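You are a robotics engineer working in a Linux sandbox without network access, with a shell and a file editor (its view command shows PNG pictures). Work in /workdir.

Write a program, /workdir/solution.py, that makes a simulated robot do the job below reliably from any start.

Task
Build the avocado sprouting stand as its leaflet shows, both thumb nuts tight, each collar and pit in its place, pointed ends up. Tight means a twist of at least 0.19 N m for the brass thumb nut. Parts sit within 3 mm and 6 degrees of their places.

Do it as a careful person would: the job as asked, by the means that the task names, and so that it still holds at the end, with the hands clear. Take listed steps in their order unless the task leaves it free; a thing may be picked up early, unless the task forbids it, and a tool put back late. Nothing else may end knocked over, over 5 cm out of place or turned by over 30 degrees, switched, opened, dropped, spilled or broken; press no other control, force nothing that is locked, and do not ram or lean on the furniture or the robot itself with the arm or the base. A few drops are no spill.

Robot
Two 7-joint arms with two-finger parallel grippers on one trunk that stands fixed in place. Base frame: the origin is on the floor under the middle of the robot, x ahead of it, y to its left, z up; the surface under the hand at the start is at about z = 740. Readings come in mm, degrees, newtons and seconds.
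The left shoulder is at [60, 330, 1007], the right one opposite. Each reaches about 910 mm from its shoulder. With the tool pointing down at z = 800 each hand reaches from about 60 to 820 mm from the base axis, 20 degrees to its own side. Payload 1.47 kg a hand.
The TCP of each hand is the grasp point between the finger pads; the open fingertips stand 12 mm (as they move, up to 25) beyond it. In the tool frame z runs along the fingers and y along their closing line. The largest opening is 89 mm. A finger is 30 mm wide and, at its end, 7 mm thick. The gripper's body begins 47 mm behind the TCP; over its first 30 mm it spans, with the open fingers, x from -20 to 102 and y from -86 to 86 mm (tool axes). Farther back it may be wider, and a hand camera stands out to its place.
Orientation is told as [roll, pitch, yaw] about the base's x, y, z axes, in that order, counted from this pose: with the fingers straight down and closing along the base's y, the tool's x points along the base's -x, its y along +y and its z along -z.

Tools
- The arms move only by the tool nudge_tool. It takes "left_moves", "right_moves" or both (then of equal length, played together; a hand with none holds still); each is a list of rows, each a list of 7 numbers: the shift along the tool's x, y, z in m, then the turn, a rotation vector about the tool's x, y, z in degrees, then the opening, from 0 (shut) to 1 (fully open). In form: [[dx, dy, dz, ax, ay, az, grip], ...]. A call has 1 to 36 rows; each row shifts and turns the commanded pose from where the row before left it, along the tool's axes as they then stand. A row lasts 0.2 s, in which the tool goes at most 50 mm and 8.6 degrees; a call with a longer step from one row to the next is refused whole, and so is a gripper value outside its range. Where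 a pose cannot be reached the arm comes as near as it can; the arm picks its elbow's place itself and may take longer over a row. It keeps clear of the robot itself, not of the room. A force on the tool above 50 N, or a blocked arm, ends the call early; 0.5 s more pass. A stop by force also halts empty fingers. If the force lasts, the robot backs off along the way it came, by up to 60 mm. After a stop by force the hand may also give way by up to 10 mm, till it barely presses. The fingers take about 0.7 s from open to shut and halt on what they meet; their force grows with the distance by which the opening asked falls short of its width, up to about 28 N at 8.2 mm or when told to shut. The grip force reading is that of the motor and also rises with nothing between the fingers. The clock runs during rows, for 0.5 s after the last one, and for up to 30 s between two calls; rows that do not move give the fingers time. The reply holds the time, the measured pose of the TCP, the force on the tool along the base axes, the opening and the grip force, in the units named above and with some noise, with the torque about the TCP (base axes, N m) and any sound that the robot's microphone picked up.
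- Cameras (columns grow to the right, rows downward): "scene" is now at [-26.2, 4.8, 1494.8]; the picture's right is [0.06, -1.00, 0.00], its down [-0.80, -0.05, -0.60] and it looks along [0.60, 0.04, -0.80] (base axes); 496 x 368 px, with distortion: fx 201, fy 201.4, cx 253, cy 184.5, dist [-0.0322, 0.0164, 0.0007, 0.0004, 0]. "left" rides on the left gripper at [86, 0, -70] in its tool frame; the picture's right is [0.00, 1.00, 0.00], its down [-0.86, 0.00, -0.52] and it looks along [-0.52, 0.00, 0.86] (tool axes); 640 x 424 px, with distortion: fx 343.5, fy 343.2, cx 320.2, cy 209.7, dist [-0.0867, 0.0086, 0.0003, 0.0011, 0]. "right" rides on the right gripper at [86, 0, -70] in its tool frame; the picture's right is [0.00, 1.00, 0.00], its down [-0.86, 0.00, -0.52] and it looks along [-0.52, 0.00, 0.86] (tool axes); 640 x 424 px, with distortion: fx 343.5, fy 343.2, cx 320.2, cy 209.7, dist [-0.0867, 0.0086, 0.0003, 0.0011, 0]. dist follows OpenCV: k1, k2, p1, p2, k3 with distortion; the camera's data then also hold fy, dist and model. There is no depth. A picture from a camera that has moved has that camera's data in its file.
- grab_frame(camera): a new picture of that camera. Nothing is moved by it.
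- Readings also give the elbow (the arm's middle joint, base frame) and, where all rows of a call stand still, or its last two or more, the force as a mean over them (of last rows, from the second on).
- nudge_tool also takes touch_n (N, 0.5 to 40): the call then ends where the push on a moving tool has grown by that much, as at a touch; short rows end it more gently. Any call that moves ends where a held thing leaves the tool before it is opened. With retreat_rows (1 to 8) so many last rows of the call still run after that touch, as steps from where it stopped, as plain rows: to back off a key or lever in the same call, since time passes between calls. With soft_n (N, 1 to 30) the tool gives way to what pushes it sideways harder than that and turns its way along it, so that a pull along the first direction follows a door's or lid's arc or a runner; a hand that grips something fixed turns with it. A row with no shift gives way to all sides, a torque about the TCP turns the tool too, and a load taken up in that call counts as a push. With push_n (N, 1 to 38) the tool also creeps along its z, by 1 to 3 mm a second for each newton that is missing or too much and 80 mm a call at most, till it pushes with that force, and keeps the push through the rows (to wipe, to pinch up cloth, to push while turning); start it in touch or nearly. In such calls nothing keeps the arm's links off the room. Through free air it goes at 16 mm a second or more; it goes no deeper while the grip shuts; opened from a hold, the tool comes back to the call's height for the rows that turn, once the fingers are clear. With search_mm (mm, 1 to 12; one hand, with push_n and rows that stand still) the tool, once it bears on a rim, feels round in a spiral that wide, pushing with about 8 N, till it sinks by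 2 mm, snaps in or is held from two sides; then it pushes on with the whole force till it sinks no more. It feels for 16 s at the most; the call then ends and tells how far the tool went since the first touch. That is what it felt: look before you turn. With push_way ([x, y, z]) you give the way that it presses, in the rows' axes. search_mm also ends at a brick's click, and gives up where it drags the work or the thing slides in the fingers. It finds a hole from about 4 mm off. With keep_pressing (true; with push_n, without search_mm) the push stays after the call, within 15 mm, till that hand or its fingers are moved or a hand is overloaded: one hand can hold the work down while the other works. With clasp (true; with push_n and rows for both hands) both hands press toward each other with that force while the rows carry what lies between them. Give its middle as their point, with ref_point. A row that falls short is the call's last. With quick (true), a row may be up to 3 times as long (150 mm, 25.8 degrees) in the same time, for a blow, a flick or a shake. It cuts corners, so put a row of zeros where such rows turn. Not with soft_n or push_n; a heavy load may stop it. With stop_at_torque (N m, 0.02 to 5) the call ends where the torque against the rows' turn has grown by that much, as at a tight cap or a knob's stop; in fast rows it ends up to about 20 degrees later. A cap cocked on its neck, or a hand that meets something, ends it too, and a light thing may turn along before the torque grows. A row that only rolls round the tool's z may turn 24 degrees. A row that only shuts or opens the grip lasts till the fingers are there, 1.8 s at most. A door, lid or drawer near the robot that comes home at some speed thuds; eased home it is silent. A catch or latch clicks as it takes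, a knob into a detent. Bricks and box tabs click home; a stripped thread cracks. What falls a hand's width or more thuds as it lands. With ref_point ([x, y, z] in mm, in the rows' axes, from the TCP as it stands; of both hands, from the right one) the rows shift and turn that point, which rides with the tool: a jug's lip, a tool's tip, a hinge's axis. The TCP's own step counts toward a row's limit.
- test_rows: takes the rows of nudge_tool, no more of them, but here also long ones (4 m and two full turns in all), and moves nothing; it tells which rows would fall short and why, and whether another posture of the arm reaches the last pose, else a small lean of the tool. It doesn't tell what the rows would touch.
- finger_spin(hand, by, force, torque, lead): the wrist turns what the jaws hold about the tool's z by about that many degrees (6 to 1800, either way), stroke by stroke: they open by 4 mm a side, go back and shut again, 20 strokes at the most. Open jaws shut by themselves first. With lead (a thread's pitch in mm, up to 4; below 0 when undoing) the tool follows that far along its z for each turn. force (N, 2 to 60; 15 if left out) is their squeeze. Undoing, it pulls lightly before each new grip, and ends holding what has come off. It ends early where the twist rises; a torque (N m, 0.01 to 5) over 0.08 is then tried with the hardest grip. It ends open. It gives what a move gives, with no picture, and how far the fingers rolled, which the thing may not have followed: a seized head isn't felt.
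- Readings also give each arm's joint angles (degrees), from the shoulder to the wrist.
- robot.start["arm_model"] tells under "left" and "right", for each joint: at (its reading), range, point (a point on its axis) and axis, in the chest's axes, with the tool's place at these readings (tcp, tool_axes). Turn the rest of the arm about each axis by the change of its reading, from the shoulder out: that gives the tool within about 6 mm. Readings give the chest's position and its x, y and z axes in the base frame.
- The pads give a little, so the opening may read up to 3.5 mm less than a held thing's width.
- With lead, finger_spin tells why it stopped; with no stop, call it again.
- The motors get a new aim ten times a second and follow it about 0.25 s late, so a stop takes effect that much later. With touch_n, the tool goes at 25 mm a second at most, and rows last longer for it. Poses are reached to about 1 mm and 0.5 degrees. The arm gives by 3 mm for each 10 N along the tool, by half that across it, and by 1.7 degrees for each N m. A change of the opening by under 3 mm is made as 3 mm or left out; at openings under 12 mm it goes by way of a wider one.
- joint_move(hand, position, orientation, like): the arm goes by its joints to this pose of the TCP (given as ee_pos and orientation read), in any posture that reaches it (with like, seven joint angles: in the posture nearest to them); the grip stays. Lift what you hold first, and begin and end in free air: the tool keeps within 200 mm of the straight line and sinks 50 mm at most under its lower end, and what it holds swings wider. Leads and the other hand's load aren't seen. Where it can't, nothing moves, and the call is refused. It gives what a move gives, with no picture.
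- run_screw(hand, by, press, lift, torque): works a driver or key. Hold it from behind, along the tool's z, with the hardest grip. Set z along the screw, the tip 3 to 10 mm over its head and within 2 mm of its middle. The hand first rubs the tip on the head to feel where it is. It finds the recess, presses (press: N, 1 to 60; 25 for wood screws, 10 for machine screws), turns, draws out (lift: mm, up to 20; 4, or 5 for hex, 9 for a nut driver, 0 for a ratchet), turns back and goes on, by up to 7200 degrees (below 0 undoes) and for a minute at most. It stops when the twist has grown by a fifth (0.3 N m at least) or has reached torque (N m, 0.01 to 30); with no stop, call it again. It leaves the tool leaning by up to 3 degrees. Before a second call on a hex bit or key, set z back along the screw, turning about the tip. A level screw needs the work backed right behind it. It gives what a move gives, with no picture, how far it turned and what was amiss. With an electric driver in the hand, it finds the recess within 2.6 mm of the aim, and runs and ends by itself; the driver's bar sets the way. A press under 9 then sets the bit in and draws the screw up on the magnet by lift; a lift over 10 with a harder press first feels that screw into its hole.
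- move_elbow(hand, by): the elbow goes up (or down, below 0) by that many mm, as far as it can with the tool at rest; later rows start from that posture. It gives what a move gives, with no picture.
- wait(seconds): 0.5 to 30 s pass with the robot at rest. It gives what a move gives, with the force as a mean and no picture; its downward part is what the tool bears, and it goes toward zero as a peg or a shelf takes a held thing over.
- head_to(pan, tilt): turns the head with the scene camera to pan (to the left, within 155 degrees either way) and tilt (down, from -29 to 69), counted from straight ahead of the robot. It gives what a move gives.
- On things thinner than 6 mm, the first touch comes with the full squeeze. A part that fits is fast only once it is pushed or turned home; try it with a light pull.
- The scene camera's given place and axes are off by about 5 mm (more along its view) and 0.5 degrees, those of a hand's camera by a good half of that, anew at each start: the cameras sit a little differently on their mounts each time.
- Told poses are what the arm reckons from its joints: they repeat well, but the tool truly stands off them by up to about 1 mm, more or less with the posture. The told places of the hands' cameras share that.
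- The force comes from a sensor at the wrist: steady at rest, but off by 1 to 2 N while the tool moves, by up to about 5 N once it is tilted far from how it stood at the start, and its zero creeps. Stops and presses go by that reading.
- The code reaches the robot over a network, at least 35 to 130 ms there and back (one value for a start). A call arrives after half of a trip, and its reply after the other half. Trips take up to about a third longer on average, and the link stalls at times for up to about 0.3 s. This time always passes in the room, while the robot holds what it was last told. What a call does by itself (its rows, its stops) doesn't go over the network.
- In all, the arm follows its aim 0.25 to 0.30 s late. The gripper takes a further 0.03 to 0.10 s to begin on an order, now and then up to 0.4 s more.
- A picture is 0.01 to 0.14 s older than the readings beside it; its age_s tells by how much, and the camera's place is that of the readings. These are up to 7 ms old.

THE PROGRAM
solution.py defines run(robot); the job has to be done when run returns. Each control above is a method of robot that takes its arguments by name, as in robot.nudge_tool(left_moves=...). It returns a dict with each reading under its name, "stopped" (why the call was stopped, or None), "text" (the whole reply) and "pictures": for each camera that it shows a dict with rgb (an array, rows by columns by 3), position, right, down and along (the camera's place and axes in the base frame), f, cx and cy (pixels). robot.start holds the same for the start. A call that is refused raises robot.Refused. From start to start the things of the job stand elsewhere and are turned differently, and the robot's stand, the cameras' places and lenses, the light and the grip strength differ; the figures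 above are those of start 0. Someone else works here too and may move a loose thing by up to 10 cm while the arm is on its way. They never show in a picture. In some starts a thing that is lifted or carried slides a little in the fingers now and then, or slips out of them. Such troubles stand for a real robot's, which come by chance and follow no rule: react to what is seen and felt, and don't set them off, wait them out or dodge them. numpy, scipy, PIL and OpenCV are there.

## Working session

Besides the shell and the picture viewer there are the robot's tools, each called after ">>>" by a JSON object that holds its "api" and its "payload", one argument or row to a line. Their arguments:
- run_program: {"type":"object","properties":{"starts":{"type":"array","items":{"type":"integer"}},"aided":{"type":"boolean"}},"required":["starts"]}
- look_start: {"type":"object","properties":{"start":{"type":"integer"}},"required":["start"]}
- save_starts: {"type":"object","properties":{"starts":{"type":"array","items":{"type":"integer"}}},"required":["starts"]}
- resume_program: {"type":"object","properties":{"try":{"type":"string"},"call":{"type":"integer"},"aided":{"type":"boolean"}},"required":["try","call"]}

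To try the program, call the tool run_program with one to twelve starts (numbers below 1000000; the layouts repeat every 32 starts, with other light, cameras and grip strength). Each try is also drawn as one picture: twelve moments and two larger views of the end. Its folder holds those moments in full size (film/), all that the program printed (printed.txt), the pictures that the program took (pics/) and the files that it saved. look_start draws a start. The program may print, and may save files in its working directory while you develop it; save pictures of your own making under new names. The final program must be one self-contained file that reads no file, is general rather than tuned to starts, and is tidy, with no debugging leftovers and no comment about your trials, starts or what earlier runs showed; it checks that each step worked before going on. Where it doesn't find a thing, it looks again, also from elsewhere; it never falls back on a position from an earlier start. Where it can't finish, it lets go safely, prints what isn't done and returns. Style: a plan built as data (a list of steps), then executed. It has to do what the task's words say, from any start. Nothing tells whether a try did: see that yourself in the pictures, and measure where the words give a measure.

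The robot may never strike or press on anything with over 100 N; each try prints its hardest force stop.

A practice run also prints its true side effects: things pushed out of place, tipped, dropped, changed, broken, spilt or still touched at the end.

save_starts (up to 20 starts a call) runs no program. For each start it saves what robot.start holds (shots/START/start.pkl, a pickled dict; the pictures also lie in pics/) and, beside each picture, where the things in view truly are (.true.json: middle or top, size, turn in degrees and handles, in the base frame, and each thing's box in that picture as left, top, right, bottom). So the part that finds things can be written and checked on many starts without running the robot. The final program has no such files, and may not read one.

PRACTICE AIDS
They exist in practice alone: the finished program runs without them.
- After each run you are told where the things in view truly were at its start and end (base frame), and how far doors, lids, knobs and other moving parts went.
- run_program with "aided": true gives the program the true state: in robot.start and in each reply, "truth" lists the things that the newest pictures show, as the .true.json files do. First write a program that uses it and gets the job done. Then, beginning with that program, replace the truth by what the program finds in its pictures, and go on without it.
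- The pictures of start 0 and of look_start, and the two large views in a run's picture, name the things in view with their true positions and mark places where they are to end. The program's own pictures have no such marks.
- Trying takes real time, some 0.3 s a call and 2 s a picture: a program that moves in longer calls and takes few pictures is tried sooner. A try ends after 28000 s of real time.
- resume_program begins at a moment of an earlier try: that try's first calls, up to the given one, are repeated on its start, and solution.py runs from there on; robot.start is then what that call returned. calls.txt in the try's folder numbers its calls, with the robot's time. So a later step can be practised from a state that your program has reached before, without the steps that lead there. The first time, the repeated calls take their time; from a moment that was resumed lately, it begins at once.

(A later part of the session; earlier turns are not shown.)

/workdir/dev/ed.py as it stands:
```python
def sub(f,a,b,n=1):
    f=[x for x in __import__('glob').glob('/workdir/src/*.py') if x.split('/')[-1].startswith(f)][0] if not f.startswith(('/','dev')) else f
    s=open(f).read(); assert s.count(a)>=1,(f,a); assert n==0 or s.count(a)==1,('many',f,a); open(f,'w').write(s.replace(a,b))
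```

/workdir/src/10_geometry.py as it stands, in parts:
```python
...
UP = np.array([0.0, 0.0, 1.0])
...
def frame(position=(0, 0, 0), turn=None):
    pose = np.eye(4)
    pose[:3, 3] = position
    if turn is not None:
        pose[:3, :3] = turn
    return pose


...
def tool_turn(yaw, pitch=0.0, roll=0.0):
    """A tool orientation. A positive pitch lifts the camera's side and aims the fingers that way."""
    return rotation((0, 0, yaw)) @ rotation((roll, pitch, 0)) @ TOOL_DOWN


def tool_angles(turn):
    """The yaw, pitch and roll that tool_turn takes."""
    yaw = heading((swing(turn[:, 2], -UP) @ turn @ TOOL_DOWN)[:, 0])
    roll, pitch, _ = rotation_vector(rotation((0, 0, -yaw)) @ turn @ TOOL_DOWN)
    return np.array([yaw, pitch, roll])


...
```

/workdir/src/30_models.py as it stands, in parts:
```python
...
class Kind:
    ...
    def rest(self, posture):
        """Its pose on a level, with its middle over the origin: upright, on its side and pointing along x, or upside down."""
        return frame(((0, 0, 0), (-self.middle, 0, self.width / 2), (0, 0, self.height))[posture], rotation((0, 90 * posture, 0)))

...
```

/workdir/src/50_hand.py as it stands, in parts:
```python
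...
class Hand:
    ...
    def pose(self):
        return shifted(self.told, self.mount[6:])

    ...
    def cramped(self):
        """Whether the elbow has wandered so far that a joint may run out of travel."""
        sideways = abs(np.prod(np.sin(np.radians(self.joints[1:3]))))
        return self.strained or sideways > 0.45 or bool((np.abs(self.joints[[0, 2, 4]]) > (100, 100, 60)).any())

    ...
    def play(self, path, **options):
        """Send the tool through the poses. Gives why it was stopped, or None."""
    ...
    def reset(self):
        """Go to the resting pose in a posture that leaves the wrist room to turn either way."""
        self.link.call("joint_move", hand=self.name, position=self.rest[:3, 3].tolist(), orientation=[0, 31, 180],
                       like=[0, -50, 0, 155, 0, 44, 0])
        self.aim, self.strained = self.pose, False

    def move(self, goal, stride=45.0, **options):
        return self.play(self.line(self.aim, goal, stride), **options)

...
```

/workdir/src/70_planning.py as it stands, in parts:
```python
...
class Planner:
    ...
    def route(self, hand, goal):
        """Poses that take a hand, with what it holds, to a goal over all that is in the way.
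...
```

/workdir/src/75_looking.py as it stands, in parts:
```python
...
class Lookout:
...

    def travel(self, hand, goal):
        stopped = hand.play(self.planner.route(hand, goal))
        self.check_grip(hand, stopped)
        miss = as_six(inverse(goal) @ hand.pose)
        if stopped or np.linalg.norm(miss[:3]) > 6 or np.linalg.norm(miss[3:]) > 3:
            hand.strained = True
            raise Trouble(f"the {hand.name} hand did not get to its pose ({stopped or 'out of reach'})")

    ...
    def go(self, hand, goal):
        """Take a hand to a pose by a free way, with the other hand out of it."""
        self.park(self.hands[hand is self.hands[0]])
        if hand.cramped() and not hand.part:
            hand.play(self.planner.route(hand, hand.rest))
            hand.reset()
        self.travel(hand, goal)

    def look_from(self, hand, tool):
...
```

```bash
cd /workdir && cat src/80_building*
```

```text
# ---------------------------------------------------------------- handling

# Squeeze (N) and twist (N m) of each spin. Weak fingers slip on a nut, so later spins ask for less, but always for more than tight.
NUT_SPINS = ((25, 0.24), (25, 0.24), (15, 0.24), (15, 0.22), (15, 0.21), (15, 0.205))


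def next_peck(misses):
    """Where a hole most likely is that was expected at the origin and was not hit at these spots."""
    spots = np.dstack(np.meshgrid(*[np.arange(-5, 5.1, 0.25)] * 2))
    chance = (1 + np.sum(spots ** 2, 2) / 3) ** -2.5
    for miss in misses:
        chance *= 1 - 0.85 * np.exp(-(np.linalg.norm(spots - miss, axis=2) / 0.85) ** 4)
    return spots.reshape(-1, 2)[ndimage.gaussian_filter(chance, 2.5).argmax()]


class Builder(Lookout):
    """Carries out the steps with both hands."""

    # ---- taking up

    def grasp(self, move):
        """Look at a thing from close by and close the fingers on it."""
        hand, part, stance, grip = move.hand, move.part, move.pick, move.grip
        hand.asked = stance.opening
        self.go(hand, hand.within_reach(shifted(stance.tool, 55 * stance.way), 3))
        shift = self.look_at(hand, part)
        if shift is None:
            raise self.lose(part, "the part is not where it was seen")
        if shift > 8:
            raise Trouble("the part has shifted")
        in_collar = part.kind.layer == "pit" and part.pose[2, 3] > TABLE + COLLAR_Z
        tool = shifted(part.pose @ flat(0, 0, 0, stance.turn) @ grip.tool, RIM_ROOM * in_collar * UP)
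        hand.way_out = stance.way
        hand.move(shifted(tool, 40 * stance.way))
        if hand.move(tool, touch_n=6) and hand.pose[2, 3] > tool[2, 3] + 2 or np.linalg.norm((hand.pose - tool)[:3, 3]) > 5:
            raise self.lose(part, "the hand met something on the way down")
        if (self.look_at(hand, part) or 0) > 4:
            raise Trouble("the part has shifted")
        before, width = hand.pose, self.scene.kind_of(part).width
        hand.set_opening(width - 10)
        if not -5 < hand.opening - width < 3 or gap(hand.pose, before) > 3:
            hand.set_opening(stance.opening)
            raise self.lose(part, "the fingers did not close on the part")

    def take(self, move):
        """Grip a part and see how it lies between the pads."""
        hand, part, stance, grip = move.hand, move.part, move.pick, move.grip
        self.grasp(move)
        pad = hand.pad()
        slip = inverse(pad) @ inverse(hand.pose) @ part.pose @ flat(0, 0, 0, stance.turn) @ grip.tool @ pad
        free = float(part.kind.layer == "pit")
        hand.part, hand.way_out = part, None
        hand.hold = pad @ offset(as_six(slip) * (1, 0, 1, free, 1, free)) @ inverse(pad) @ inverse(grip.tool)
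        picture = hand.picture()
        level, agreement = self.measure_hold(hand, picture, 1.5, 0.05, 0.05)
        anyhow, better = self.measure_hold(hand, picture, 4, 5, 6)
        hand.hold = anyhow if better > agreement + 0.25 else hand.hold if picture.flat else level
        hand.first_sight = self.measure_hold(hand, picture, 0.05, 5, 3)[0]
        part.pose = hand.pose @ hand.hold
        hand.origin = part.pose, stance

    def measure_hold(self, hand, picture, level, down, pitch):
        """Fit the held part to a picture of the hand's own camera, given how far it may have gone between the pads."""
        pad = hand.pad()
        egg = 10.0 if hand.part.kind is PITS["leafy"] else 1.0
        pitch = 0.05 if hand.part.kind is NUT else pitch
        fit = Fit([picture], hand.part.kind.all_edges, lambda x: picture.tool @ pad @ offset(x) @ inverse(pad) @ hand.hold,
                  (level, 0.2, down, 0.15 * egg, pitch, 0.15 * egg)).pin_down(30)
        fit.x *= np.array((1, 0, 1, egg > 1, 1, egg > 1)) * (fit.agreement > 0.25)
        return inverse(picture.tool) @ fit.pose, fit.agreement

    def watch_hold(self, hand, picture):
        """Notice whether the held part has slid in the fingers, by how its picture has changed since it was gripped."""
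        cloud = hand.part.kind.cloud
        sunk, agreement = self.measure_hold(hand, picture, 0.05, 5, 3)
        anyhow, better = self.measure_hold(hand, picture, 4, 5, 6)
        if better > agreement + 0.2:
            hand.hold = hand.first_sight = anyhow
        elif min(np.linalg.norm(moved(sunk, cloud) - moved(hold, cloud), axis=1).mean() for hold in (hand.first_sight, hand.hold)) > 1.2:
            hand.hold, hand.first_sight = sunk @ inverse(hand.first_sight) @ hand.hold, sunk

    def sight_tip(self, hand, picture, height=None):
        """Swing the held stake about the pads till its tip lies where it shows against the rail, at its height or a known one."""
        pose, pad = picture.tool @ hand.hold, (picture.tool @ hand.pad())[:3, 3]
        ahead = unit((picture.eye - pose[:3, 3]) * (1, 1, 0))
        along, across = np.arange(-30, 24, 0.25), np.arange(-6, 6.1, 0.25)
        pixels = picture.pixels(pose[:3, 3] + along[:, None, None] * ahead + across[:, None] * np.cross(ahead, UP))
        straw = picture.sample(picture.layer("straw"), pixels, -1.0)
        stretches = ndimage.find_objects(ndimage.label(straw[:, len(across) // 2] > 0.13)[0])
        length, end = max(((rows.stop - rows.start, rows.stop) for rows, in stretches), default=(0, 0))
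        if length > 20 and end < len(along) and straw[end - 20:end + 8].min() > -0.5:
            middle = round(np.average(np.arange(len(across)), weights=np.maximum(straw[end - 14] - 0.12, 0)))
            tip = picture.on_level(pixels[end - 8, middle], pose[2, 3] if height is None else height)
            top = moved(pose, (0, 0, (pad - pose[:3, 3]) @ pose[:3, 2]))
            hand.hold = inverse(picture.tool) @ frame(tip, swing(pose[:3, 2], top - tip) @ pose[:3, :3])

    # ---- setting down

    def hover(self, hand, pose, aside=0.0):
        """Carry the held part over a pose, or so far in front of that, and see how it is held by now. Gives the picture."""
        rise = max(self.planner.rise(hand.part, pose), 20) + aside / 5
        self.go(hand, shifted(pose @ inverse(hand.hold), (-aside, 0, rise)))
        picture = hand.picture()
        if hand.part.kind is not STAKE:
            self.watch_hold(hand, picture)
        return picture

    def lower(self, hand, seat, depth, push, slack=2.5):
        """Lower the held part to its seat and peck about on each rim that it meets. Gives whether it got there."""
        aim, height, misses, pivot = seat, depth, [], None
        for _ in range(16):
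            tool = aim @ inverse(hand.hold)
            above = shifted(tool, (height + 4) * UP)
            corner = shifted(hand.aim, (above[2, 3] - hand.aim[2, 3]) * UP) if misses else shifted(above, (hand.aim[2, 3] - above[2, 3]) * UP)
            self.check_grip(hand, hand.play(hand.line(hand.aim, corner, 20.0) + hand.line(corner, above, 20.0)))
            self.check_grip(hand, hand.move(shifted(tool, -6 * UP), 2.0, touch_n=push))
            part = hand.pose @ hand.hold
            before, height = height, part[2, 3] - seat[2, 3]
            if height < slack:
                return True
            if height < before - 12 and hand.part.kind in (VASE, STAKE):
                misses, pivot = [], moved(part, (0, 0, depth - height - RAIL_THICKNESS / 2))
            if hand.part.kind is STAKE and -2.5 < part[2, 3] - TABLE - RAIL_TOP < 12:
                self.sight_tip(hand, hand.picture(), TABLE + RAIL_TOP)
                part, height = hand.pose @ hand.hold, depth
            misses.append(part[:2, 3] - seat[:2, 3])
            aim = shifted(seat, (*next_peck(misses), 0))
            if pivot is not None:
                aim[:3, :3] = swing(seat[:3, 2], pivot - aim[:3, 3] - height * UP) @ seat[:3, :3]
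        return False

    def poise(self, hand, seat):
        """Bring the held pit just over its seat, so exactly that it will not roll as it drops in. Gives whether it got there."""
        tool = shifted(seat, PIT_DROP * UP) @ inverse(hand.hold)
        hand.move(shifted(tool, (hand.aim[2, 3] - tool[2, 3]) * UP))
        touched = hand.move(shifted(tool, 5 * UP), 4.0, touch_n=4)
        self.check_grip(hand, touched)
        for attempt in range(0 if touched else 12):
            self.check_grip(hand, hand.play([shifted(tool, 5 * UP), shifted(tool, 2 * UP), tool]))
            if gap(hand.pose @ hand.hold @ frame((0, 0, PIT_BELLY)), seat) < 0.22 + 0.035 * attempt:
                return True
        return False

    def let_go(self, hand, stance):
        part, hand.part = hand.part, None
        part.pose = hand.pose @ hand.hold
        hand.set_opening(stance.opening)
        hand.way_out = stance.way
        self.withdraw(hand)

    def withdraw(self, hand):
        if hand.way_out is not None:
            hand.move(hand.within_reach(shifted(hand.aim, 55 * hand.way_out), 3), 20.0)
            hand.way_out = None

    def set_down(self, hand, pose, stance):
        """Put the held part on the table, or back where it came from."""
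        part = hand.part
        self.hover(hand, pose)
        depth = self.planner.rise(part, pose) + TURNING_ROOM
        self.lower(hand, shifted(pose, -TURNING_ROOM * UP), depth, 3, slack=TURNING_ROOM + 8)
        self.let_go(hand, stance)
        part.pose = frame((*part.pose[:2, 3], pose[2, 3]), pose[:3, :3])
        part.doubtful = max(tilt(pose), tilt(hand.origin[0])) > 2 or not part.kind.stands

    def tighten(self, hand):
        """Run the held nut down its stud till the twist rises, and let go of it."""
        wrist, nut, tight = hand.joints[6], hand.part, False
        nut.pose, hand.part, hand.way_out, hand.asked = hand.pose @ hand.hold, None, UP, 50
        for force, torque in NUT_SPINS:
            stopped = self.link.call("finger_spin", hand=hand.name, by=1800, force=force, torque=torque, lead=1.0)["stopped"]
            if stopped and "slip" not in stopped:
                tight = "torque asked for" in stopped
                break
        hand.aim = hand.pose
        hand.set_opening(50)
        self.withdraw(hand)
        back = (hand.joints[6] - wrist) * hand.side
        hand.play([hand.aim @ flat(0, 0, 0, back * share) for share in (0.25, 0.5, 0.75, 1)])
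        if not tight:
            nut.doubtful = self.scene.base.doubtful = True
            raise Trouble("the nut does not get tight")

    def bring_in(self, move, place):
        """Bring the held part into its place."""
        hand = move.hand

        def seat():
            return self.scene.base.pose @ place.goal @ flat(0, 0, place.thread, move.place.turn)

        for _ in range(3):
            self.pull_out(hand)
            picture = self.hover(hand, seat(), 75.0 * (place.kind in (RAIL, VASE)))
            if not self.measure_stand([picture]) and not self.stand_just_found:
                self.scene.base.doubtful = True
                raise Trouble("the stand is not where it was")
            if place.kind is STAKE:
                self.sight_tip(hand, picture)
            if place.kind.layer == "pit":
                if self.poise(hand, self.measure_collar(place.goal, [picture]) @ flat(0, 0, 0, move.place.turn)):
                    return
            elif self.lower(hand, seat(), place.depth, place.push, place.slack):
                return
        raise Trouble("the part does not go into its place")

    def put_in(self, move, place):
        """Put a part in its place, let go of it and see that it sits right. A nut may be on its stud already."""
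        hand, part = move.hand, move.part
        self.take(move)
        seat = self.scene.base.pose @ place.goal
        if not (place.thread and gap(part.pose, seat) < 3 and part.pose[2, 3] < seat[2, 3] + place.thread + 1):
            self.bring_in(move, place)
        if place.thread:
            self.tighten(hand)
        else:
            self.let_go(hand, move.place)
        part.goal, self.stand_just_found = place.goal, False
        self.confirm(part, place.lean, hand)

    def slide(self, move):
        """Grip a board and slide it over the table. What lay against it may roll."""
        hand, board = move.hand, move.part
        step, lying = (move.goal - board.pose)[:3, 3], self.scene.neighbours([board.pose @ frame((x, 0, 0)) for x in (-90, 0, 90)], board)
        self.grasp(move)
        start = hand.pose
        hand.move(shifted(hand.aim, step), 4.0, touch_n=15)
        self.scene.carry(board, shifted(board.pose, (hand.pose - start)[:3, 3] * (1, 1, 0)))
        for part in lying:
            part.doubtful |= tilt(part.pose) > 45
        hand.set_opening(move.place.opening)
        hand.way_out = move.place.way
        self.withdraw(hand)
        if self.look_at(hand, board) is None:
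            raise self.lose(board, "the board is not where it was slid to")

    def put_aside(self, move):
        """Carry out a move that does not end in a place of the stand."""
        if not move.part.movable:
            return self.slide(move)
        self.take(move)
        self.pull_out(move.hand)
        self.set_down(move.hand, move.goal @ flat(0, 0, 0, move.place.turn), move.place)

    def pull_out(self, hand):
        """Lift the held part till it is free; a tall one that leans in a hole comes out along its axis."""
        pose = hand.pose @ hand.hold
        way = pose[:3, 2] if tilt(pose) < 30 and hand.part.kind.height > 60 else UP
        self.check_grip(hand, hand.move(shifted(hand.aim, self.planner.rise(hand.part, pose) * way), 12.0))

    def recover(self):
        """Get the hands free; a part that one of them still holds goes back to where it came from."""
        for hand in self.hands:
            for by_way_of_parking in (False, True):
                with contextlib.suppress(Trouble):
                    if hand.part:
                        self.pull_out(hand)
                        if by_way_of_parking:
                            self.park(hand)
                        self.set_down(hand, *hand.origin)
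            if hand.part:
                hand.move(shifted(hand.aim, (TABLE - moved(hand.pose @ hand.hold, hand.part.kind.cloud)[:, 2].min() - 5) * UP), touch_n=3)
                hand.part.doubtful = True
                self.let_go(hand, hand.origin[1])
            self.withdraw(hand)

    # ---- whole steps

    def persist(self, attempt):
        """Repeat an attempt till it tells that the step is done; after each trouble the hands are freed first."""
        troubles = []
        for _ in range(30):
            try:
                if self.scene.base.doubtful:
                    self.find_stand()
                if attempt():
                    return
            except MISHAPS as trouble:
                troubles.append(str(trouble))
                self.recover()
                if troubles.count(troubles[-1]) > 7:
                    break
        raise Trouble(troubles[-1] if troubles else "the part is never free to be put in")

    def make_room(self):
        """Put aside the parts that the growing stand would hem in."""

        def attempt():
            self.look_for(self.scene.places[0].kind)
            move = self.planner.room_making(self.scene.places)
            if move:
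                self.put_aside(move)
            return not move

        self.persist(attempt)

    def build_in(self, place):
        """Get a part of the right kind into a place, in as many moves as that takes."""

        def attempt():
            if self.scene.occupant(place):
                self.confirm(self.scene.occupant(place), place.lean)
                return True
            self.look_for(place.kind)
            parts = self.scene.loose(place.kind)
            move = self.planner.next_move(parts, self.scene.base.pose @ place.goal, place.kind is NUT)
            if not move:
                for part in parts + self.scene.neighbours([part.pose for part in parts], None)[:len(parts) + 2]:
                    part.doubtful = True
                raise Trouble("no hand can get at the part")
            if move.final:
                self.put_in(move, place)
            else:
                self.put_aside(move)
            return move.final

        self.persist(attempt)

    def check_all(self, places):
        """Look at these places once more. If a part has to be put in again, the others are checked anew after it."""
        pending = list(places)
        for _ in range(6 * len(places)):
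            place = pending.pop(0)
            try:
                self.confirm(self.scene.occupant(place), place.lean + 0.7)
            except Trouble:
                self.build_in(place)
                pending = [other for other in places if other is not place]
            if not pending:
                return
        raise Trouble("the parts keep shifting each other")

    def clear_off(self):
        self.recover()
        for hand in self.hands:
            self.park(hand)
```

```bash
cd /workdir && cat src/90_plan* && grep -n "def route" -A48 src/70_planning* && cat dev/resume.py dev/build.sh dev/ed.py && cat dev/tail.py
```

```text
# ---------------------------------------------------------------- the plan


class Place:
    """Where a part belongs, in the base's frame.

    depth: how far it goes down from where it can first meet a rim. push: the force that ends its way down.
    slack: how near to its seat it has to get. thread: how much further it is screwed. lean: how aslant it may look there.
    """

    def __init__(self, kind, spot, depth=0.0, push=0.0, slack=2.5, thread=0.0, lean=5.5):
        self.kind, self.goal, self.depth, self.push = kind, frame(spot), depth, push
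        self.slack, self.thread, self.lean = slack, thread, lean


ENDS = {"NEW": -POST_X, "IN LEAF": POST_X}
LABELS = {"NEW": -VASE_X, "SPROUTED": 0.0, "IN LEAF": VASE_X}
PIT_PLACES = {f"the {name} pit": Place(kind, (x, 0, PIT_Z), lean=4.3) for (name, kind), x in zip(PITS.items(), LABELS.values())}
PARTS = {
    **{f"the post at the {end} end": Place(POST, (x, 0, BASE_HEIGHT - TENON), TENON, 10) for end, x in ENDS.items()},
    "the rail": Place(RAIL, (0, 0, RAIL_Z), POST_HEIGHT - POST_SHOULDER, 3),
    **{f"the thumb nut at the {end} end": Place(NUT, (x, 0, RAIL_TOP), 5, 4, thread=THREAD, lean=12) for end, x in ENDS.items()},
    **{f"the vase at {label}": Place(VASE, (x, 0, VASE_Z), RAIL_TOP - VASE_Z, 5) for label, x in LABELS.items()},
    **{f"the {name} collar": Place(kind, (x, 0, COLLAR_Z), SPIGOT + 2, 5) for (name, kind), x in zip(COLLARS.items(), LABELS.values())},
    **PIT_PLACES,
    "the stake": Place(STAKE, (*STAKE_SPOT, STAKE_Z), RAIL_TOP - STAKE_Z, 3, slack=4),
}

PLAN = [
    ("finding the base and the parts", Builder.survey, ()),
    ("making room around the base", Builder.make_room, ()),
    *[(name, Builder.build_in, (place,)) for name, place in PARTS.items()],
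    ("the last check", Builder.check_all, (list(PIT_PLACES.values()),)),
]


def run(robot):
    builder = Builder(robot, list(PARTS.values()))
    pending = list(PLAN)
    try:
        while pending:
            _, action, arguments = pending[0]
            action(builder, *arguments)
            pending.pop(0)
        print("The stand is built.")
    except MISHAPS as trouble:
        print(f"Stopped because {trouble}. Not done: {', '.join(name for name, _, _ in pending)}.")
    finally:
        with contextlib.suppress(*MISHAPS):
            builder.clear_off()
344:    def route(self, hand, goal):
345-        """Poses that take a hand, with what it holds, to a goal over all that is in the way.
346-
347-        A detour tells how far the way is drawn toward the robot at first, midway and at last.
348-        """
349-        cloud = np.vstack([gripper_cloud(width) for width in {round(hand.opening), round(hand.opening if hand.part else hand.asked)}])
350-        if hand.part:
351-            cloud = np.vstack([cloud, moved(hand.hold, hand.part.kind.cloud)])
352-
353-        def clearance(pose):
354-            return min(self.scene.clearance(moved(pose, cloud), hand.part), self.scene.headroom(hand.forearm(pose), hand.part) + 8)
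355-
356-        start, spare = hand.aim, 90 if hand.strained else 15
357-        leaving, arriving = (min(16.0, clearance(pose) - 1) for pose in (start, goal))
358-        lowest = max(start[2, 3], goal[2, 3])
359-        best = -math.inf, None
360-        for height, (first, midway, last) in itertools.product(np.arange(lowest, max(1240, lowest + 1), 25), DETOURS):
361-            up, down = hand.climb(start, height, spare, first), hand.climb(goal, height, spare, last)[::-1]
362-            middle = shifted(hand.line(up[-1], down[0], count=2)[0], (-midway, 0, 0))
363-            across = [up[-1], hand.within_reach(hand.clear_of_shoulder(middle), spare), down[0]]
364-            slack = 0.0
365-            for corners, need, worst in ((up, leaving, -11.0), (across, 16.0, -math.inf), (down, arriving, -math.inf)):
366-                for pose in hand.through(corners, 15.0):
367-                    if slack > best[0]:
368-                        slack = min(slack, max(clearance(pose) - need, worst))
369-            if slack > best[0]:
370-                best = slack, up + across + down
371-            if slack == 0:
372-                break
373-        if best[0] < -12:
374-            raise Trouble("there is no free way for the hand")
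375-        return hand.through(best[1])
# resume.py RUN step|r|pN [laststep] [extra py|@file] -> builds solution.py, prints try/call   (pN: things as of picture N)
import sys,glob,pickle,base64,subprocess,os
run=glob.glob(f'/workdir/runs/{sys.argv[1]}*')[0]; a=sys.argv[2]; j=int(sys.argv[3]) if len(sys.argv)>3 else 99
rows=[l.split() for l in open(run+'/calls.txt') if l[0].isdigit()]
if a[0]=='p':
    p=pickle.load(open(f'{run}/p{int(a[1:]):03d}.pkl','rb')); off=len(rows)-p.get('total',len(rows))
    grabs=[k for k,r in enumerate(rows) if r[3]=='grab_frame']; npics=len(glob.glob(run+'/p[0-9]*.pkl')); k=grabs[len(grabs)-1-npics+int(a[1:])-1]
    while rows[k][3] in('grab_frame','test_rows'): k-=1
    n=[int(rows[k][0])]; t=float(rows[k][1])
    S=[(pickle.load(open(f,'rb')),f) for f in glob.glob(run+'/[sr][0-9]*.pkl')]; d,f=max((x for x in S if x[0]['t']<=t+.1),key=lambda x:x[0]['t']); i=int(f[-6:-4]) if f[-7]=='s' else -1
    homes={nm:v.get('home') for nm,v in d['things'] if nm in('BASE','RACK','HOLDER')}
    d['things']=[(nm,dict(pose=T,goal=g,doubtful=bool(g is None and abs(T[2,2])<.9 and nm!='leafy'),**({'home':homes[nm]} if homes.get(nm) is not None else {}))) for nm,T,g in p['things']]
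    for h in d['hands']: h.pop('aim'); h.pop('asked')
    raw=pickle.dumps(d)
else:
    i=-1 if a=='r' else int(a)
    f=f'{run}/s{i:02d}.pkl' if i>=0 else [x for x in (f'{run}/r00.pkl',f'{run}/s00.pkl') if os.path.exists(x)][0]
    raw=open(f,'rb').read(); t=pickle.loads(raw)['t']
    n=[int(r[0]) for r in rows if abs(float(r[1])-t)<0.051 and r[3] not in('grab_frame','test_rows')]
x=f"Builder.survey=lambda b:_load(b,{base64.b64encode(raw)!r})\nPLAN[1:]=PLAN[{i+2}:{j+3}]\n"+"\n".join(open(a[1:]).read() if a[0]=='@' else a for a in sys.argv[4:])
subprocess.run(['/workdir/dev/build.sh','dev',x]); print('try',os.path.basename(run),'call',n,'step',i)
#!/bin/bash
# build.sh [dev [extra python]]
cd /workdir; python - "$@" <<'P'
import glob,sys
parts=[open(f).read().strip('\n') for f in sorted(glob.glob('src/*.py'))]
s=parts[0]+'\n\n'+'\n\n\n'.join(parts[1:])+'\n'
if len(sys.argv)>1: s+=open('dev/tail.py').read()+'\n'+'\n'.join(sys.argv[2:])+'\n'
compile(s,'solution.py','exec'); open('solution.py','w').write(s); print(len(s.splitlines()),'lines')
P
def sub(f,a,b,n=1):
    f=[x for x in __import__('glob').glob('/workdir/src/*.py') if x.split('/')[-1].startswith(f)][0] if not f.startswith(('/','dev')) else f
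    s=open(f).read(); assert s.count(a)>=1,(f,a); assert n==0 or s.count(a)==1,('many',f,a); open(f,'w').write(s.replace(a,b))


# ======== development only
import pickle, time, traceback
_LOG=open('log.txt','w')
def log(*a): print(*a,file=_LOG,flush=True)
np.set_printoptions(precision=1,suppress=True,linewidth=200)
NAME={id(v):k for k,v in list(globals().items()) if isinstance(v,Kind)}; NAME.update({id(v):k for d in (COLLARS,PITS) for k,v in d.items()})
_N={'call':0,'pic':0,'B':None}
def six(T): return np.r_[T[:3,3],rotation_vector(T[:3,:3])]
_call=Link.call
def call(self,control,**a):
    r=_call(self,control,**a); _N['call']+=1
    h=a.get('hand') or ('left' if 'left_moves' in a else 'right')
    o={k:(np.round(v,2).tolist() if k=='push_way' else v) for k,v in a.items() if 'moves' not in k and k not in('hand','like','position','orientation')}
    hand=[x for x in _N['B'].hands if x.name==h][0]
    log(f"  #{_N['call']} t{r['time_s']:.0f} {h[0]} {control[:6]} n{len(a.get(h+'_moves',[]))} {o or ''} p{hand.pose[:3,3]} a{tool_angles(hand.pose[:3,:3])} F{np.array(r[h+'_ft_force'])} w{r[h+'_gripper_width']}",('STOP '+str(r['stopped']).replace('the force on the tool changed by as much as was asked','touch').split('; the commanded')[0].replace('stopped in ','').replace(' (left hand)','').replace(' (right hand)','')) if r['stopped'] else '', 'q%s'%np.array(r[h+'_joint angles']).round().astype(int) if len(a.get(h+'_moves',[]))>7 else '')
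    if control=='finger_spin' and not _N.get('fs'): _N['fs']=1; log(r['text'].replace('\n',' | '), [k for k in r if not k.startswith(('left','right'))])
    extra=[l for l in r['text'].split('\n') if not l.startswith(('left_','right_','time_s','chest','head'))and l.strip()]
    if extra and ('push_n' in a or control=='finger_spin' or any('sound' in l or 'hear' in l for l in extra)): log('      ',' | '.join(extra)[:500], 'M',r[h+'_moment'])
    return r
Link.call=call
_picture=Hand.picture
def picture(self):
    p=_picture(self); _N['call']+=1; _N['pic']+=1; p.n=_N['pic']
    pickle.dump(dict(rgb=p.rgb,told=p.told,told_tool=p.told_tool,focal=p.focal,centre=p.centre,distortion=p.distortion,mount=p.mount.copy(),opening=p.opening,hand=self.name,
        truth=_N.get('truth'),call=_N['call'],held=(NAME[id(self.part.kind)],self.hold) if self.part else None,things=[(NAME[id(t.kind)],t.pose,t.goal) for t in _N['B'].scene.things]),open('p%03d.pkl'%p.n,'wb'))
    return p
Hand.picture=picture
_grab=None
def _wrap(cls,name,before=None,after=None):
    f=getattr(cls,name)
    def g(self,*a,**k):
        if before: before(self,*a,**k)
        r=f(self,*a,**k)
        if after: after(self,r,*a,**k)
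        return r
    setattr(cls,name,g)
def _spy(s,r,*a):
    _N['B']=s; g=r.grab_frame
    def grab(**k):
        x=g(**k); _N['truth']=x.get('truth'); return x
    try: r.grab_frame=grab
    except Exception as e: log('nospy',e)
_wrap(Builder,'__init__',before=_spy)
_KIND={NAME[id(v)]:v for v in [*[v for v in list(globals().values()) if isinstance(v,Kind)],*COLLARS.values(),*PITS.values()]}
def _dump(b,st,tag='s'):
    i=list(PARTS.values()).index(st); _N['step']=i; log('STEP',i,list(PARTS)[i],'t%.1f'%b.link.reply['time_s'],'cpu %.0f'%time.process_time())
    th=[(NAME[id(t.kind)],{k:v for k,v in vars(t).items() if k not in('kind','bounded','boxes')}) for t in b.scene.things]
    pickle.dump(dict(t=b.link.reply['time_s'],things=th,table=b.scene.table,clutter=b.scene.clutter,hands=[dict(mount=h.mount,seats=h.seats,aim=h.aim,asked=h.asked) for h in b.hands]),open(tag+'%02d.pkl'%i,'wb'))
def _load(b,blob):
    import base64
    d=pickle.loads(base64.b64decode(blob)); b.scene.table=d['table']; b.scene.clutter=d.get('clutter',b.scene.clutter); _N['on']=True
    for n,v in d['things']:
        t=b.scene.add(_KIND[n],v['pose']); vars(t).update(v)
        if t.goal is not None: t.goal=[p.goal for p in PARTS.values() if p.kind is t.kind and np.allclose(p.goal,t.goal)][0]
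        if n=='BASE': b.scene.base=t
    for h,v in zip(b.hands,d['hands']): vars(h).update(v); h.aim=v.get('aim',h.pose)
_wrap(Builder,'build_in',before=_dump)
_wrap(Scene,'take_stock',before=lambda s,*a,**k:_N.update(on=False),after=lambda s,r,*a,**k:(_N.update(on=True),log('STOCK',[(NAME[id(t.kind)],*t.pose[:3,3].round().astype(int).tolist()) for t in s.things if t.goal is None],[h.mount for h in _N['B'].hands])))
_wrap(Builder,'lower',before=lambda s,h,t,*d,**k:(_N.update(pk=0),log('    home',(t@inverse(h.hold))[:3,3])),after=lambda s,r,h,t,*d,**k:log('LOWER',NAME[id(h.part.kind)],r,'pecks',_N['pk'],(h.pose@h.hold-t)[:3,3],'tilt %.1f'%angle_between((h.pose@h.hold)[:3,2],t[:3,2])))
_np=next_peck
def next_peck(m): _N['pk']+=1; return _np(m)
def _tt(p):
    th=_N.get('truth'); th=th['things'] if isinstance(th,dict) else th or []
    c=moved(p.pose,(0,0,p.kind.middle)); key={'STAKE':'stake','NUT':'nut','VASE':'glass','POST':'post','RAIL':'vase rail'}.get(NAME[id(p.kind)],NAME[id(p.kind)])
    t=sorted([t for t in th if key in t['name']],key=lambda t:np.linalg.norm(c-t['centre']))
    return 'TRUE t%s %s'%(t[0]['tilt'],t[0]['centre']) if t else ''
_wrap(Builder,'poise',after=lambda s,r,h,t:log('POISE',r,(h.pose@h.hold@frame((0,0,17))-t@frame((0,0,17)))[:3,3].round(2).tolist(),'lean',np.degrees((h.pose@h.hold)[:2,2]),'seat',t[:3,3],'nominal',(t-s.scene.base.pose@list(PARTS.values())[_N['step']].goal)[:2,3]))
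_wrap(Builder,'sits_right',after=lambda s,r,p,P,l:log('SITS',NAME[id(p.kind)],bool(r),len(P),(p.pose-s.scene.base.pose@p.goal)[:3,3],'tilt %.1f'%tilt(p.pose),np.degrees(p.pose[:2,2]),_tt(p)))
_wrap(Builder,'examine',after=lambda s,r,p:log('EXAMINED',NAME[id(p.kind)],r,p.pose[:3,3],p.pose[:3,2],_tt(p)))
def _lf(tag):
    def f(v,r,kind,pose,*a,**k):
        if _N.get('on') and len(v.pictures)<=3:
            c=(0,0,kind.low); log(f"    {tag} {NAME[id(kind)]} p{[p.n for p in v.pictures]} ag{r[1]:.2f} at{r[0][:3,3]} d{moved(r[0],c)-moved(pose,c)} r{rotation_vector(r[0][:3,:3]@pose[:3,:3].T)}")
    return f
_wrap(Views,'study',after=_lf('study')); _wrap(Views,'measure',after=lambda v,r,k,*a:_lf('meas')(v,r,k,*a) if k in(BASE,STAND) else None)
_wrap(Builder,"measure_hold",after=lambda s,r,h,p,*a:log(f"    hold p{p.n} {a} ag{r[1]:.2f}",as_six(inverse(h.pad())@r[0]@inverse(h.hold)@h.pad())))
_st=Builder.sight_tip
def _sight(s,h,p,*a):
    a0=(p.tool@h.hold)[:3,3]; _st(s,h,p,*a); log(f'    tip p{p.n}',(p.tool@h.hold)[:3,3]-a0,'from hole',((p.tool@h.hold)[:3,3]-moved(s.scene.base.pose,(*STAKE_SPOT,RAIL_TOP))))
Builder.sight_tip=_sight
_lm=(lambda s,m,*a:log('  NO MOVE') if not m else log(f"  MOVE {NAME[id(m.part.kind)]} {m.part.pose[:3,3]} {m.hand.name} final={m.final} to {m.goal[:3,3]} cost {m.cost:.0f}",*[f'{tool_angles(x.tool[:3,:3]).round()} c{x.cost:.0f}' for x in (m.pick,m.place)]))
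_wrap(Planner,'next_move',after=_lm); _wrap(Planner,'room_making',after=_lm)
_wrap(Builder,'make_room',before=lambda b:_dump(b,b.scene.places[0],'r'))
import sys
_wrap(Builder,'recover',before=lambda b:log(traceback.format_exc()) if sys.exc_info()[0] not in (None,Trouble) else None)
_init=Trouble.__init__
def _ti(self,*a): log('TROUBLE',*a); _init(self,*a)
Trouble.__init__=_ti
PLAN[:]=[(n,(lambda b,*x,f=a.__name__:getattr(b,f)(*x)),x) for n,a,x in PLAN]
_run=run
def run(robot):
    try: _run(robot); log('END t%.0f cpu %.0f pics %d'%(_N['B'].link.reply['time_s'],time.process_time(),_N['pic']))
    except Exception:
        log(traceback.format_exc()); print(traceback.format_exc()[-90:])
    try:
        r=robot.grab_frame(camera='scene'); th=r.get('truth')
        if th:
            th=th['things'] if isinstance(th,dict) else th
            pickle.dump(th,open('truth_end.pkl','wb'))
    except Exception as e: log('notruth',e)
```

```bash
cd /workdir && tail -60 runs/030_start254/log.txt | cut -c1-220; sed -n 205,235p runs/030_start254/calls.txt | cut -c1-200
```

```text
STOCK [('LEAFLET', 811, 92, 741), ('LEAFLET', 819, -813, 741), ('BASE', 657, 159, 740), ('HOLDER', 413, 262, 740), ('RACK', 749, -211, 740), ('bare', 748, -201, 788), ('sprouted', 751, -261, 788), ('STAKE', 752, -297, 75
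  #193 t514 r nudge_ n9  p[ 339.4 -469.7 1069.8] a[160.   15.   -0.1] F[0.  0.2 0.2] w88.9  q[ 126   49 -162  141   20   73  -25]
  #194 t520 l nudge_ n24  p[583.1 147.4 864.9] a[60.7 -0.1  0.2] F[-0.3  0.1 -0.4] w88.9  q[  65   34  -54  103   32   59 -121]
  #196 t525 l nudge_ n21  p[ 411.3  330.5 1046. ] a[179.9  31.1  -0.1] F[-0.4  0.2 -0.3] w88.9  q[ 26 -54 -21 154 -28  48  22]
  #197 t526 l joint_ n0  p[ 411.4  330.6 1045.5] a[179.9  31.   -0.2] F[-0.4  0.  -0.3] w88.9  
  #198 t529 l nudge_ n10  p[583.4 146.6 905.1] a[160.7   0.1   0.2] F[ 0.   0.7 -0.6] w88.9  q[ 10  20  10 102  -4  58   2]
  #200 t533 l nudge_ n16  p[583.6 146.1 865.5] a[-99.2   0.    0. ] F[-0.1  0.1 -0.7] w88.9  q[ 22  22  -3 105   2  53  99]
    study NUT p[66, 67, 68] ag1.38 at[582.5 146.4 738.5] d[-0.3 -0.2 -0.8] r[-0.  0.  0.]
    study NUT p[66, 67, 68] ag1.67 at[582.6 146.6 755.8] d[-0.3 -0.1  0.5] r[-0.  0. -0.]
    study NUT p[66, 67, 68] ag1.63 at[582.6 146.5 756. ] d[ 0. -0.  0.] r[-0.  0. -0.]
    study NUT p[66, 67, 68] ag1.58 at[583.  146.6 756.3] d[-0.   0.   0.3] r[0.4 8.  0. ]
    study NUT p[66, 67, 68] ag1.00 at[575.8 142.1 748.8] d[-0.3  0.7 -0.1] r[ 0.1  0.1 -1.6]
    study NUT p[66, 67, 68] ag1.14 at[589.  151.1 750.6] d[-2.2 -2.9  0.1] r[ 0.4  0.2 -4.7]
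    study NUT p[66, 67, 68] ag0.89 at[574.  139.6 752. ] d[-1.7 -2.5  0. ] r[ 0.   0.  -1.2]
    study NUT p[66, 67, 68] ag1.09 at[576.1 142.  747.7] d[ 0.4 -0.2 -4.2] r[ 0.9 -1.  -2. ]
    study NUT p[66, 67, 68] ag1.33 at[582.5 146.4 738.6] d[ 0.  -0.1 -1. ] r[-0. -0.  0.]
    study NUT p[66, 67, 68] ag1.65 at[582.6 146.6 755.9] d[0.1 0.1 0.3] r[-0.1  0.  -0. ]
    study NUT p[66, 67, 68] ag1.64 at[582.6 146.6 756. ] d[0. 0. 0.] r[-0.  0. -0.]
    study NUT p[66, 67, 68] ag1.57 at[583.1 146.5 756.3] d[0.  0.  0.3] r[0.6 8.4 0. ]
EXAMINED NUT True [582.6 146.6 756. ] [-0. -0. -1.] 
  MOVE NUT [582.6 146.6 756. ] left final=False to [393. -87. 762.] cost 146 [165.  55.   0.] c45 [ 45. -35.   0.] c10
  #202 t567 l nudge_ n16  p[572.4 149.1 821.8] a[165.  55.  -0.] F[-0.3  0.2 -0.3] w46.4  q[  13   17    7  131 -168   23  170]
    study NUT p[69] ag1.91 at[580.9 147.2 756.3] d[-1.7  0.7  0.3] r[ 0.  -0.1 -0. ]
  #204 t568 l nudge_ n1  p[571.2 149.3 807.4] a[165.   55.   -0.1] F[-0.5 -0.2 -0.1] w46.4  
  #205 t570 l nudge_ n1 {'touch_n': 6} p[570.5 150.4 767. ] a[165.1  55.   -0.1] F[-0.4  0.3 -0.5] w46.4  
    study NUT p[70] ag1.89 at[581.1 147.1 756.9] d[ 0.2 -0.1  0.6] r[-0.1 -0.1 -0. ]
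  #207 t571 l nudge_ n2  p[570.5 150.5 767.2] a[165.   55.   -0.1] F[-0.3  0.4 -0.1] w23.5  
    hold p71 (1.5, 0.05, 0.05) ag0.78 [-0.1  0.  -0.   0.   0.  -0. ]
    hold p71 (4, 5, 6) ag0.89 [-0.1  0.  -0.6  0.   0.  -0. ]
    hold p71 (0.05, 5, 3) ag0.88 [-0.   0.  -0.8 -0.   0.  -0. ]
  #209 t572 l nudge_ n1  p[570.9 150.  776.7] a[165.   55.   -0.1] F[-0.4  0.6 -1. ] w23.5  
  #210 t578 l nudge_ n23  p[384.7 -95.5 794.7] a[ 44.8 -35.1  -0. ] F[-1.3 -0.3 -0.3] w23.5  q[  79   83  -60   34 -154  -84  100]
    hold p72 (0.05, 5, 3) ag0.92 [-0.  -0.   0.2  0.   0.  -0. ]
    hold p72 (4, 5, 6) ag0.98 [-1.3  0.   0.4 -0.   0.  -0. ]
    home [385.7 -94.3 763. ]
  #212 t579 l nudge_ n2  p[386.5 -93.6 786.9] a[ 45.  -35.    0.2] F[-0.5  0.6 -1.1] w23.5  
  #213 t582 l nudge_ n15 {'touch_n': 3} p[386.  -94.3 769.2] a[ 44.9 -35.    0.1] F[-0.7  0.3  0.6] w23.5 STOP row 11: touch q[  78   87  -60   31 -153  -84  101]
LOWER NUT True pecks 0 [0.3 0.1 6.2] tilt 0.2
  #214 t583 l nudge_ n2  p[386.  -94.3 769.1] a[ 45.  -35.4  -0.2] F[-0.8  0.4  0.1] w46.0  
  #215 t584 l nudge_ n3  p[386.  -94.9 824.5] a[ 45.  -35.3  -0.3] F[-0.4  0.2  0. ] w46.0  
  #216 t585 l nudge_ n29  p[384.1 -93.  906.2] a[ 45.  -35.2  -0.3] F[-0.9  0.4 -0.4] w46.0  q[  75   76  -65   25 -153  -96   95]
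TROUBLE the left hand did not get to its pose (out of reach)
  #217 t587 l nudge_ n27  p[383.9 -91.3 917.5] a[ 45.  -35.2  -0.5] F[-0.6  0.2 -0.5] w46.0  q[  77   74  -65   28 -154  -95   94]
TROUBLE the left hand did not get to its pose (out of reach)
  #218 t588 l nudge_ n27  p[383.2 -90.3 927.6] a[ 45.  -35.2  -0.6] F[-0.7  0.1 -0.4] w46.0  q[  76   73  -61   27 -158  -96   94]
TROUBLE the left hand did not get to its pose (out of reach)
  #219 t589 l nudge_ n26  p[382.  -88.7 939. ] a[ 44.7 -35.   -0.8] F[-1.1  0.4 -0.2] w46.0  q[  76   70  -55   29 -165  -95   95]
TROUBLE the left hand did not get to its pose (out of reach)
  #220 t590 l nudge_ n26  p[381.8 -87.7 949.7] a[ 44.7 -34.9  -1. ] F[-1.  -0.2 -0.4] w46.0  q[  76   69  -55   29 -165  -96   95]
TROUBLE the left hand did not get to its pose (out of reach)
  #221 t590 l nudge_ n26  p[381.  -85.6 959.4] a[ 44.7 -34.9  -1.1] F[-0.4 -0.2 -0.5] w46.0  q[  77   68  -55   30 -165  -96   94]
TROUBLE the left hand did not get to its pose (out of reach)
  #222 t591 l nudge_ n25  p[380.3 -84.4 965.1] a[ 44.7 -34.9  -1.2] F[-0.6  0.4 -0.5] w46.0  q[  77   67  -55   30 -166  -96   94]
TROUBLE the left hand did not get to its pose (out of reach)
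  #223 t592 l nudge_ n25  p[379.5 -82.5 977.1] a[ 44.5 -35.   -2. ] F[-0.5  0.1 -0.5] w46.0  q[  79   65  -56   34 -167  -94   93]
TROUBLE the left hand did not get to its pose (out of reach)
TROUBLE the left hand did not get to its pose (out of reach)
  #224 t593 l nudge_ n25  p[379.  -81.8 981.2] a[ 44.4 -35.   -2. ] F[-0.7  0.2 -0.4] w46.0  q[  79   64  -56   34 -167  -95   93]
TROUBLE the left hand did not get to its pose (out of reach)
END t593 cpu 68 pics 72
205 569.8 s nudge_tool
206 569.9 s grab_frame
207 571.4 s nudge_tool
208 571.4 s grab_frame
209 572.4 s nudge_tool
210 577.6 s nudge_tool
211 577.7 s grab_frame
212 578.8 s nudge_tool
213 581.5 s nudge_tool
214 583.0 s nudge_tool
215 584.2 s nudge_tool
216 585.4 s nudge_tool
217 586.6 s nudge_tool
218 587.7 s nudge_tool
219 588.8 s nudge_tool
220 589.6 s nudge_tool
221 590.5 s nudge_tool
222 591.3 s nudge_tool
223 592.1 s nudge_tool
224 593.0 s nudge_tool
225 593.0 s grab_frame
```

```bash
cd /workdir && python - <<'E'
exec(open('dev/ed.py').read())
sub('75','''    def travel(self, hand, goal):
        stopped = hand.play(self.planner.route(hand, goal))
''','''    def loosen_up(self, hand):
        """Give an arm a roomy posture again. A wrist that is bent to its end gets free by turning the tool upright."""
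        for _ in range(3):
            hand.play(self.planner.route(hand, hand.rest))
            if hand.pose[2, 3] > hand.rest[2, 3] - 20:
                break
            hand.move(frame(hand.aim[:3, 3] + 30 * UP, tool_turn(tool_angles(hand.aim[:3, :3])[0], 0)))
        hand.reset()

    def travel(self, hand, goal):
        if hand.cramped() and not hand.part:
            self.loosen_up(hand)
        stopped = hand.play(self.planner.route(hand, goal))
''')
sub('75','''        if hand.cramped() and not hand.part:
            hand.play(self.planner.route(hand, hand.rest))
            hand.reset()
        self.travel(hand, goal)
''','''        self.travel(hand, goal)
''')
E
grep -n "def gap" -A4 src/10*; grep -n "def tool_turn" -A12 src/10*; grep -n "POISE" -B14 runs/030_start249/log.txt | grep -B16 -A3 "F\[.*[2-5][0-9]\.[0-9]\]" | cut -c1-200 | head -70
```

```text
82:def gap(a, b):
83-    """The level distance between two poses."""
84-    return float(np.linalg.norm(a[:2, 3] - b[:2, 3]))
85-
86-
96:def tool_turn(yaw, pitch=0.0, roll=0.0):
97-    """A tool orientation. A positive pitch lifts the camera's side and aims the fingers that way."""
98-    return rotation((0, 0, yaw)) @ rotation((roll, pitch, 0)) @ TOOL_DOWN
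99-
100-
101-def tool_angles(turn):
102-    """The yaw, pitch and roll that tool_turn takes."""
103-    yaw = heading((swing(turn[:, 2], -UP) @ turn @ TOOL_DOWN)[:, 0])
104-    roll, pitch, _ = rotation_vector(rotation((0, 0, -yaw)) @ turn @ TOOL_DOWN)
105-    return np.array([yaw, pitch, roll])
106-
107-
108-def ring(radius, z, centre=(0.0, 0.0), count=32):
494-    hold p104 (4, 5, 6) ag0.92 [ 0.7 -0.  -1.2 -0.  -0.2  0. ]
495-    meas STAND p[104] ag0.75 at[644.5 -10.6 740. ] d[ 0.5 -0.3  0. ] r[ 0.  0. -0.]
496-  #354 t928 r nudge_ n1  p[649.5  -9.5 944.6] a[-149.5   20.2   -0.1] F[ 1.   0.7 -0.2] w34.8  
497-  #355 t932 r nudge_ n12 {'touch_n': 4} p[649.2  -7.6 899.8] a[-149.5   20.2   -0.1] F[0.3 0.9 0. ] w34.8  q[ 15  30  16  95 -12  36   5]
498-  #356 t933 r nudge_ n3  p[648.6  -8.1 894.4] a[-149.    20.1   -0.1] F[ 0.3  0.9 -0.3] w34.8  
499-  #357 t934 r nudge_ n3  p[648.5  -7.4 894.5] a[-149.5   19.9    0.4] F[-0.1  0.7  0.7] w34.8  
500-  #358 t936 r nudge_ n3  p[648.3  -7.7 894.4] a[-149.5   20.    -0.1] F[ 0.3  0.5 -0.2] w34.8  
501-  #359 t937 r nudge_ n3  p[649.4  -8.1 894.4] a[-149.5   20.1   -0.1] F[0.1 0.6 1.1] w34.8  
502-  #360 t938 r nudge_ n3  p[649.5  -8.1 894.4] a[-149.2   20.    -0. ] F[0.5 0.7 1.6] w34.8  
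503-  #361 t940 r nudge_ n3  p[649.   -8.3 894.4] a[-149.2   20.    -0. ] F[0.4 0.6 1.4] w34.8  
504:POISE True [0.09, -0.17, 1.22] lean [0.1 0. ] seat [645.  -10.4 852.5] nominal [0.5 0.1]
--
562-  #400 t1025 r nudge_ n1  p[ 629.  -106.2  949.6] a[-129.1   68.8    0.3] F[1.5 1.2 0.6] w34.1  
563-  #401 t1029 r nudge_ n16 {'touch_n': 4} p[ 628.7 -107.2  887.5] a[-129.    68.9    0.3] F[0.7 1.1 2.6] w34.1  q[ -55   77   83  131   28  -24 -105]
564-  #402 t1030 r nudge_ n3  p[ 628.9 -107.   887.3] a[-129.2   69.4    0.5] F[0.  0.2 9.4] w34.1  
565-  #403 t1031 r nudge_ n3  p[ 629.  -106.8  887.1] a[-128.8   69.5    0.6] F[-1.9 -0.5 18.1] w34.1  
566-  #404 t1032 r nudge_ n3  p[ 629.  -106.8  887. ] a[-129.1   69.7    0.6] F[-2.5 -1.  24.9] w34.1  
567-  #405 t1034 r nudge_ n3  p[ 629.  -106.6  886.7] a[-129.2   69.6    0.8] F[-2.  -0.6 32.8] w34.1  
568-  #406 t1035 r nudge_ n3  p[ 629.2 -106.8  886.6] a[-128.9   69.7    0.8] F[-1.1  0.6 39.1] w34.1  
569-  #407 t1036 r nudge_ n3  p[ 629.5 -106.6  886.6] a[-128.8   69.4    0.8] F[-2.2 -0.8 46. ] w34.1  
570-  #408 t1038 r nudge_ n3  p[ 629.9 -106.4  887.3] a[-129.1   69.8    0.7] F[0.2 0.7 4. ] w34.1 STOP row 3: the force on the tool passed its limit at 52 N (the readings are from after the stop) 
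571-  #409 t1039 r nudge_ n3  p[ 630.  -106.8  887. ] a[-129.1   69.7    0.4] F[ 0.2  0.8 10.8] w34.1  
572-  #410 t1040 r nudge_ n3  p[ 629.5 -106.8  886.8] a[-129.4   69.9    0.7] F[ 0.5  0.8 17.4] w34.1  
573-  #411 t1041 r nudge_ n3  p[ 629.7 -106.5  886.9] a[-128.7   69.5    0.9] F[ 0.8  0.4 26. ] w34.1  
574-  #412 t1042 r nudge_ n3  p[ 629.6 -106.8  886.8] a[-129.2   69.6    0.7] F[ 2.   1.5 31.6] w34.1  
575-  #413 t1044 r nudge_ n3  p[ 629.5 -107.1  886.6] a[-128.9   69.6    0.7] F[ 3.6  2.5 38.2] w34.1  
576:POISE False [0.92, 0.16, 6.02] lean [-0.4 -0.3] seat [643.7 -88.7 852.5] nominal [0.2 1.5]
577-  #414 t1045 r nudge_ n5  p[ 626.9 -107.6  917.1] a[-129.5   66.5   -0.1] F[1.7 1.  0.1] w34.1  
578-  #415 t1047 r nudge_ n5  p[ 628.7 -108.2  943.2] a[-128.6   69.2    0.9] F[1.4 1.3 0.3] w34.1  
```

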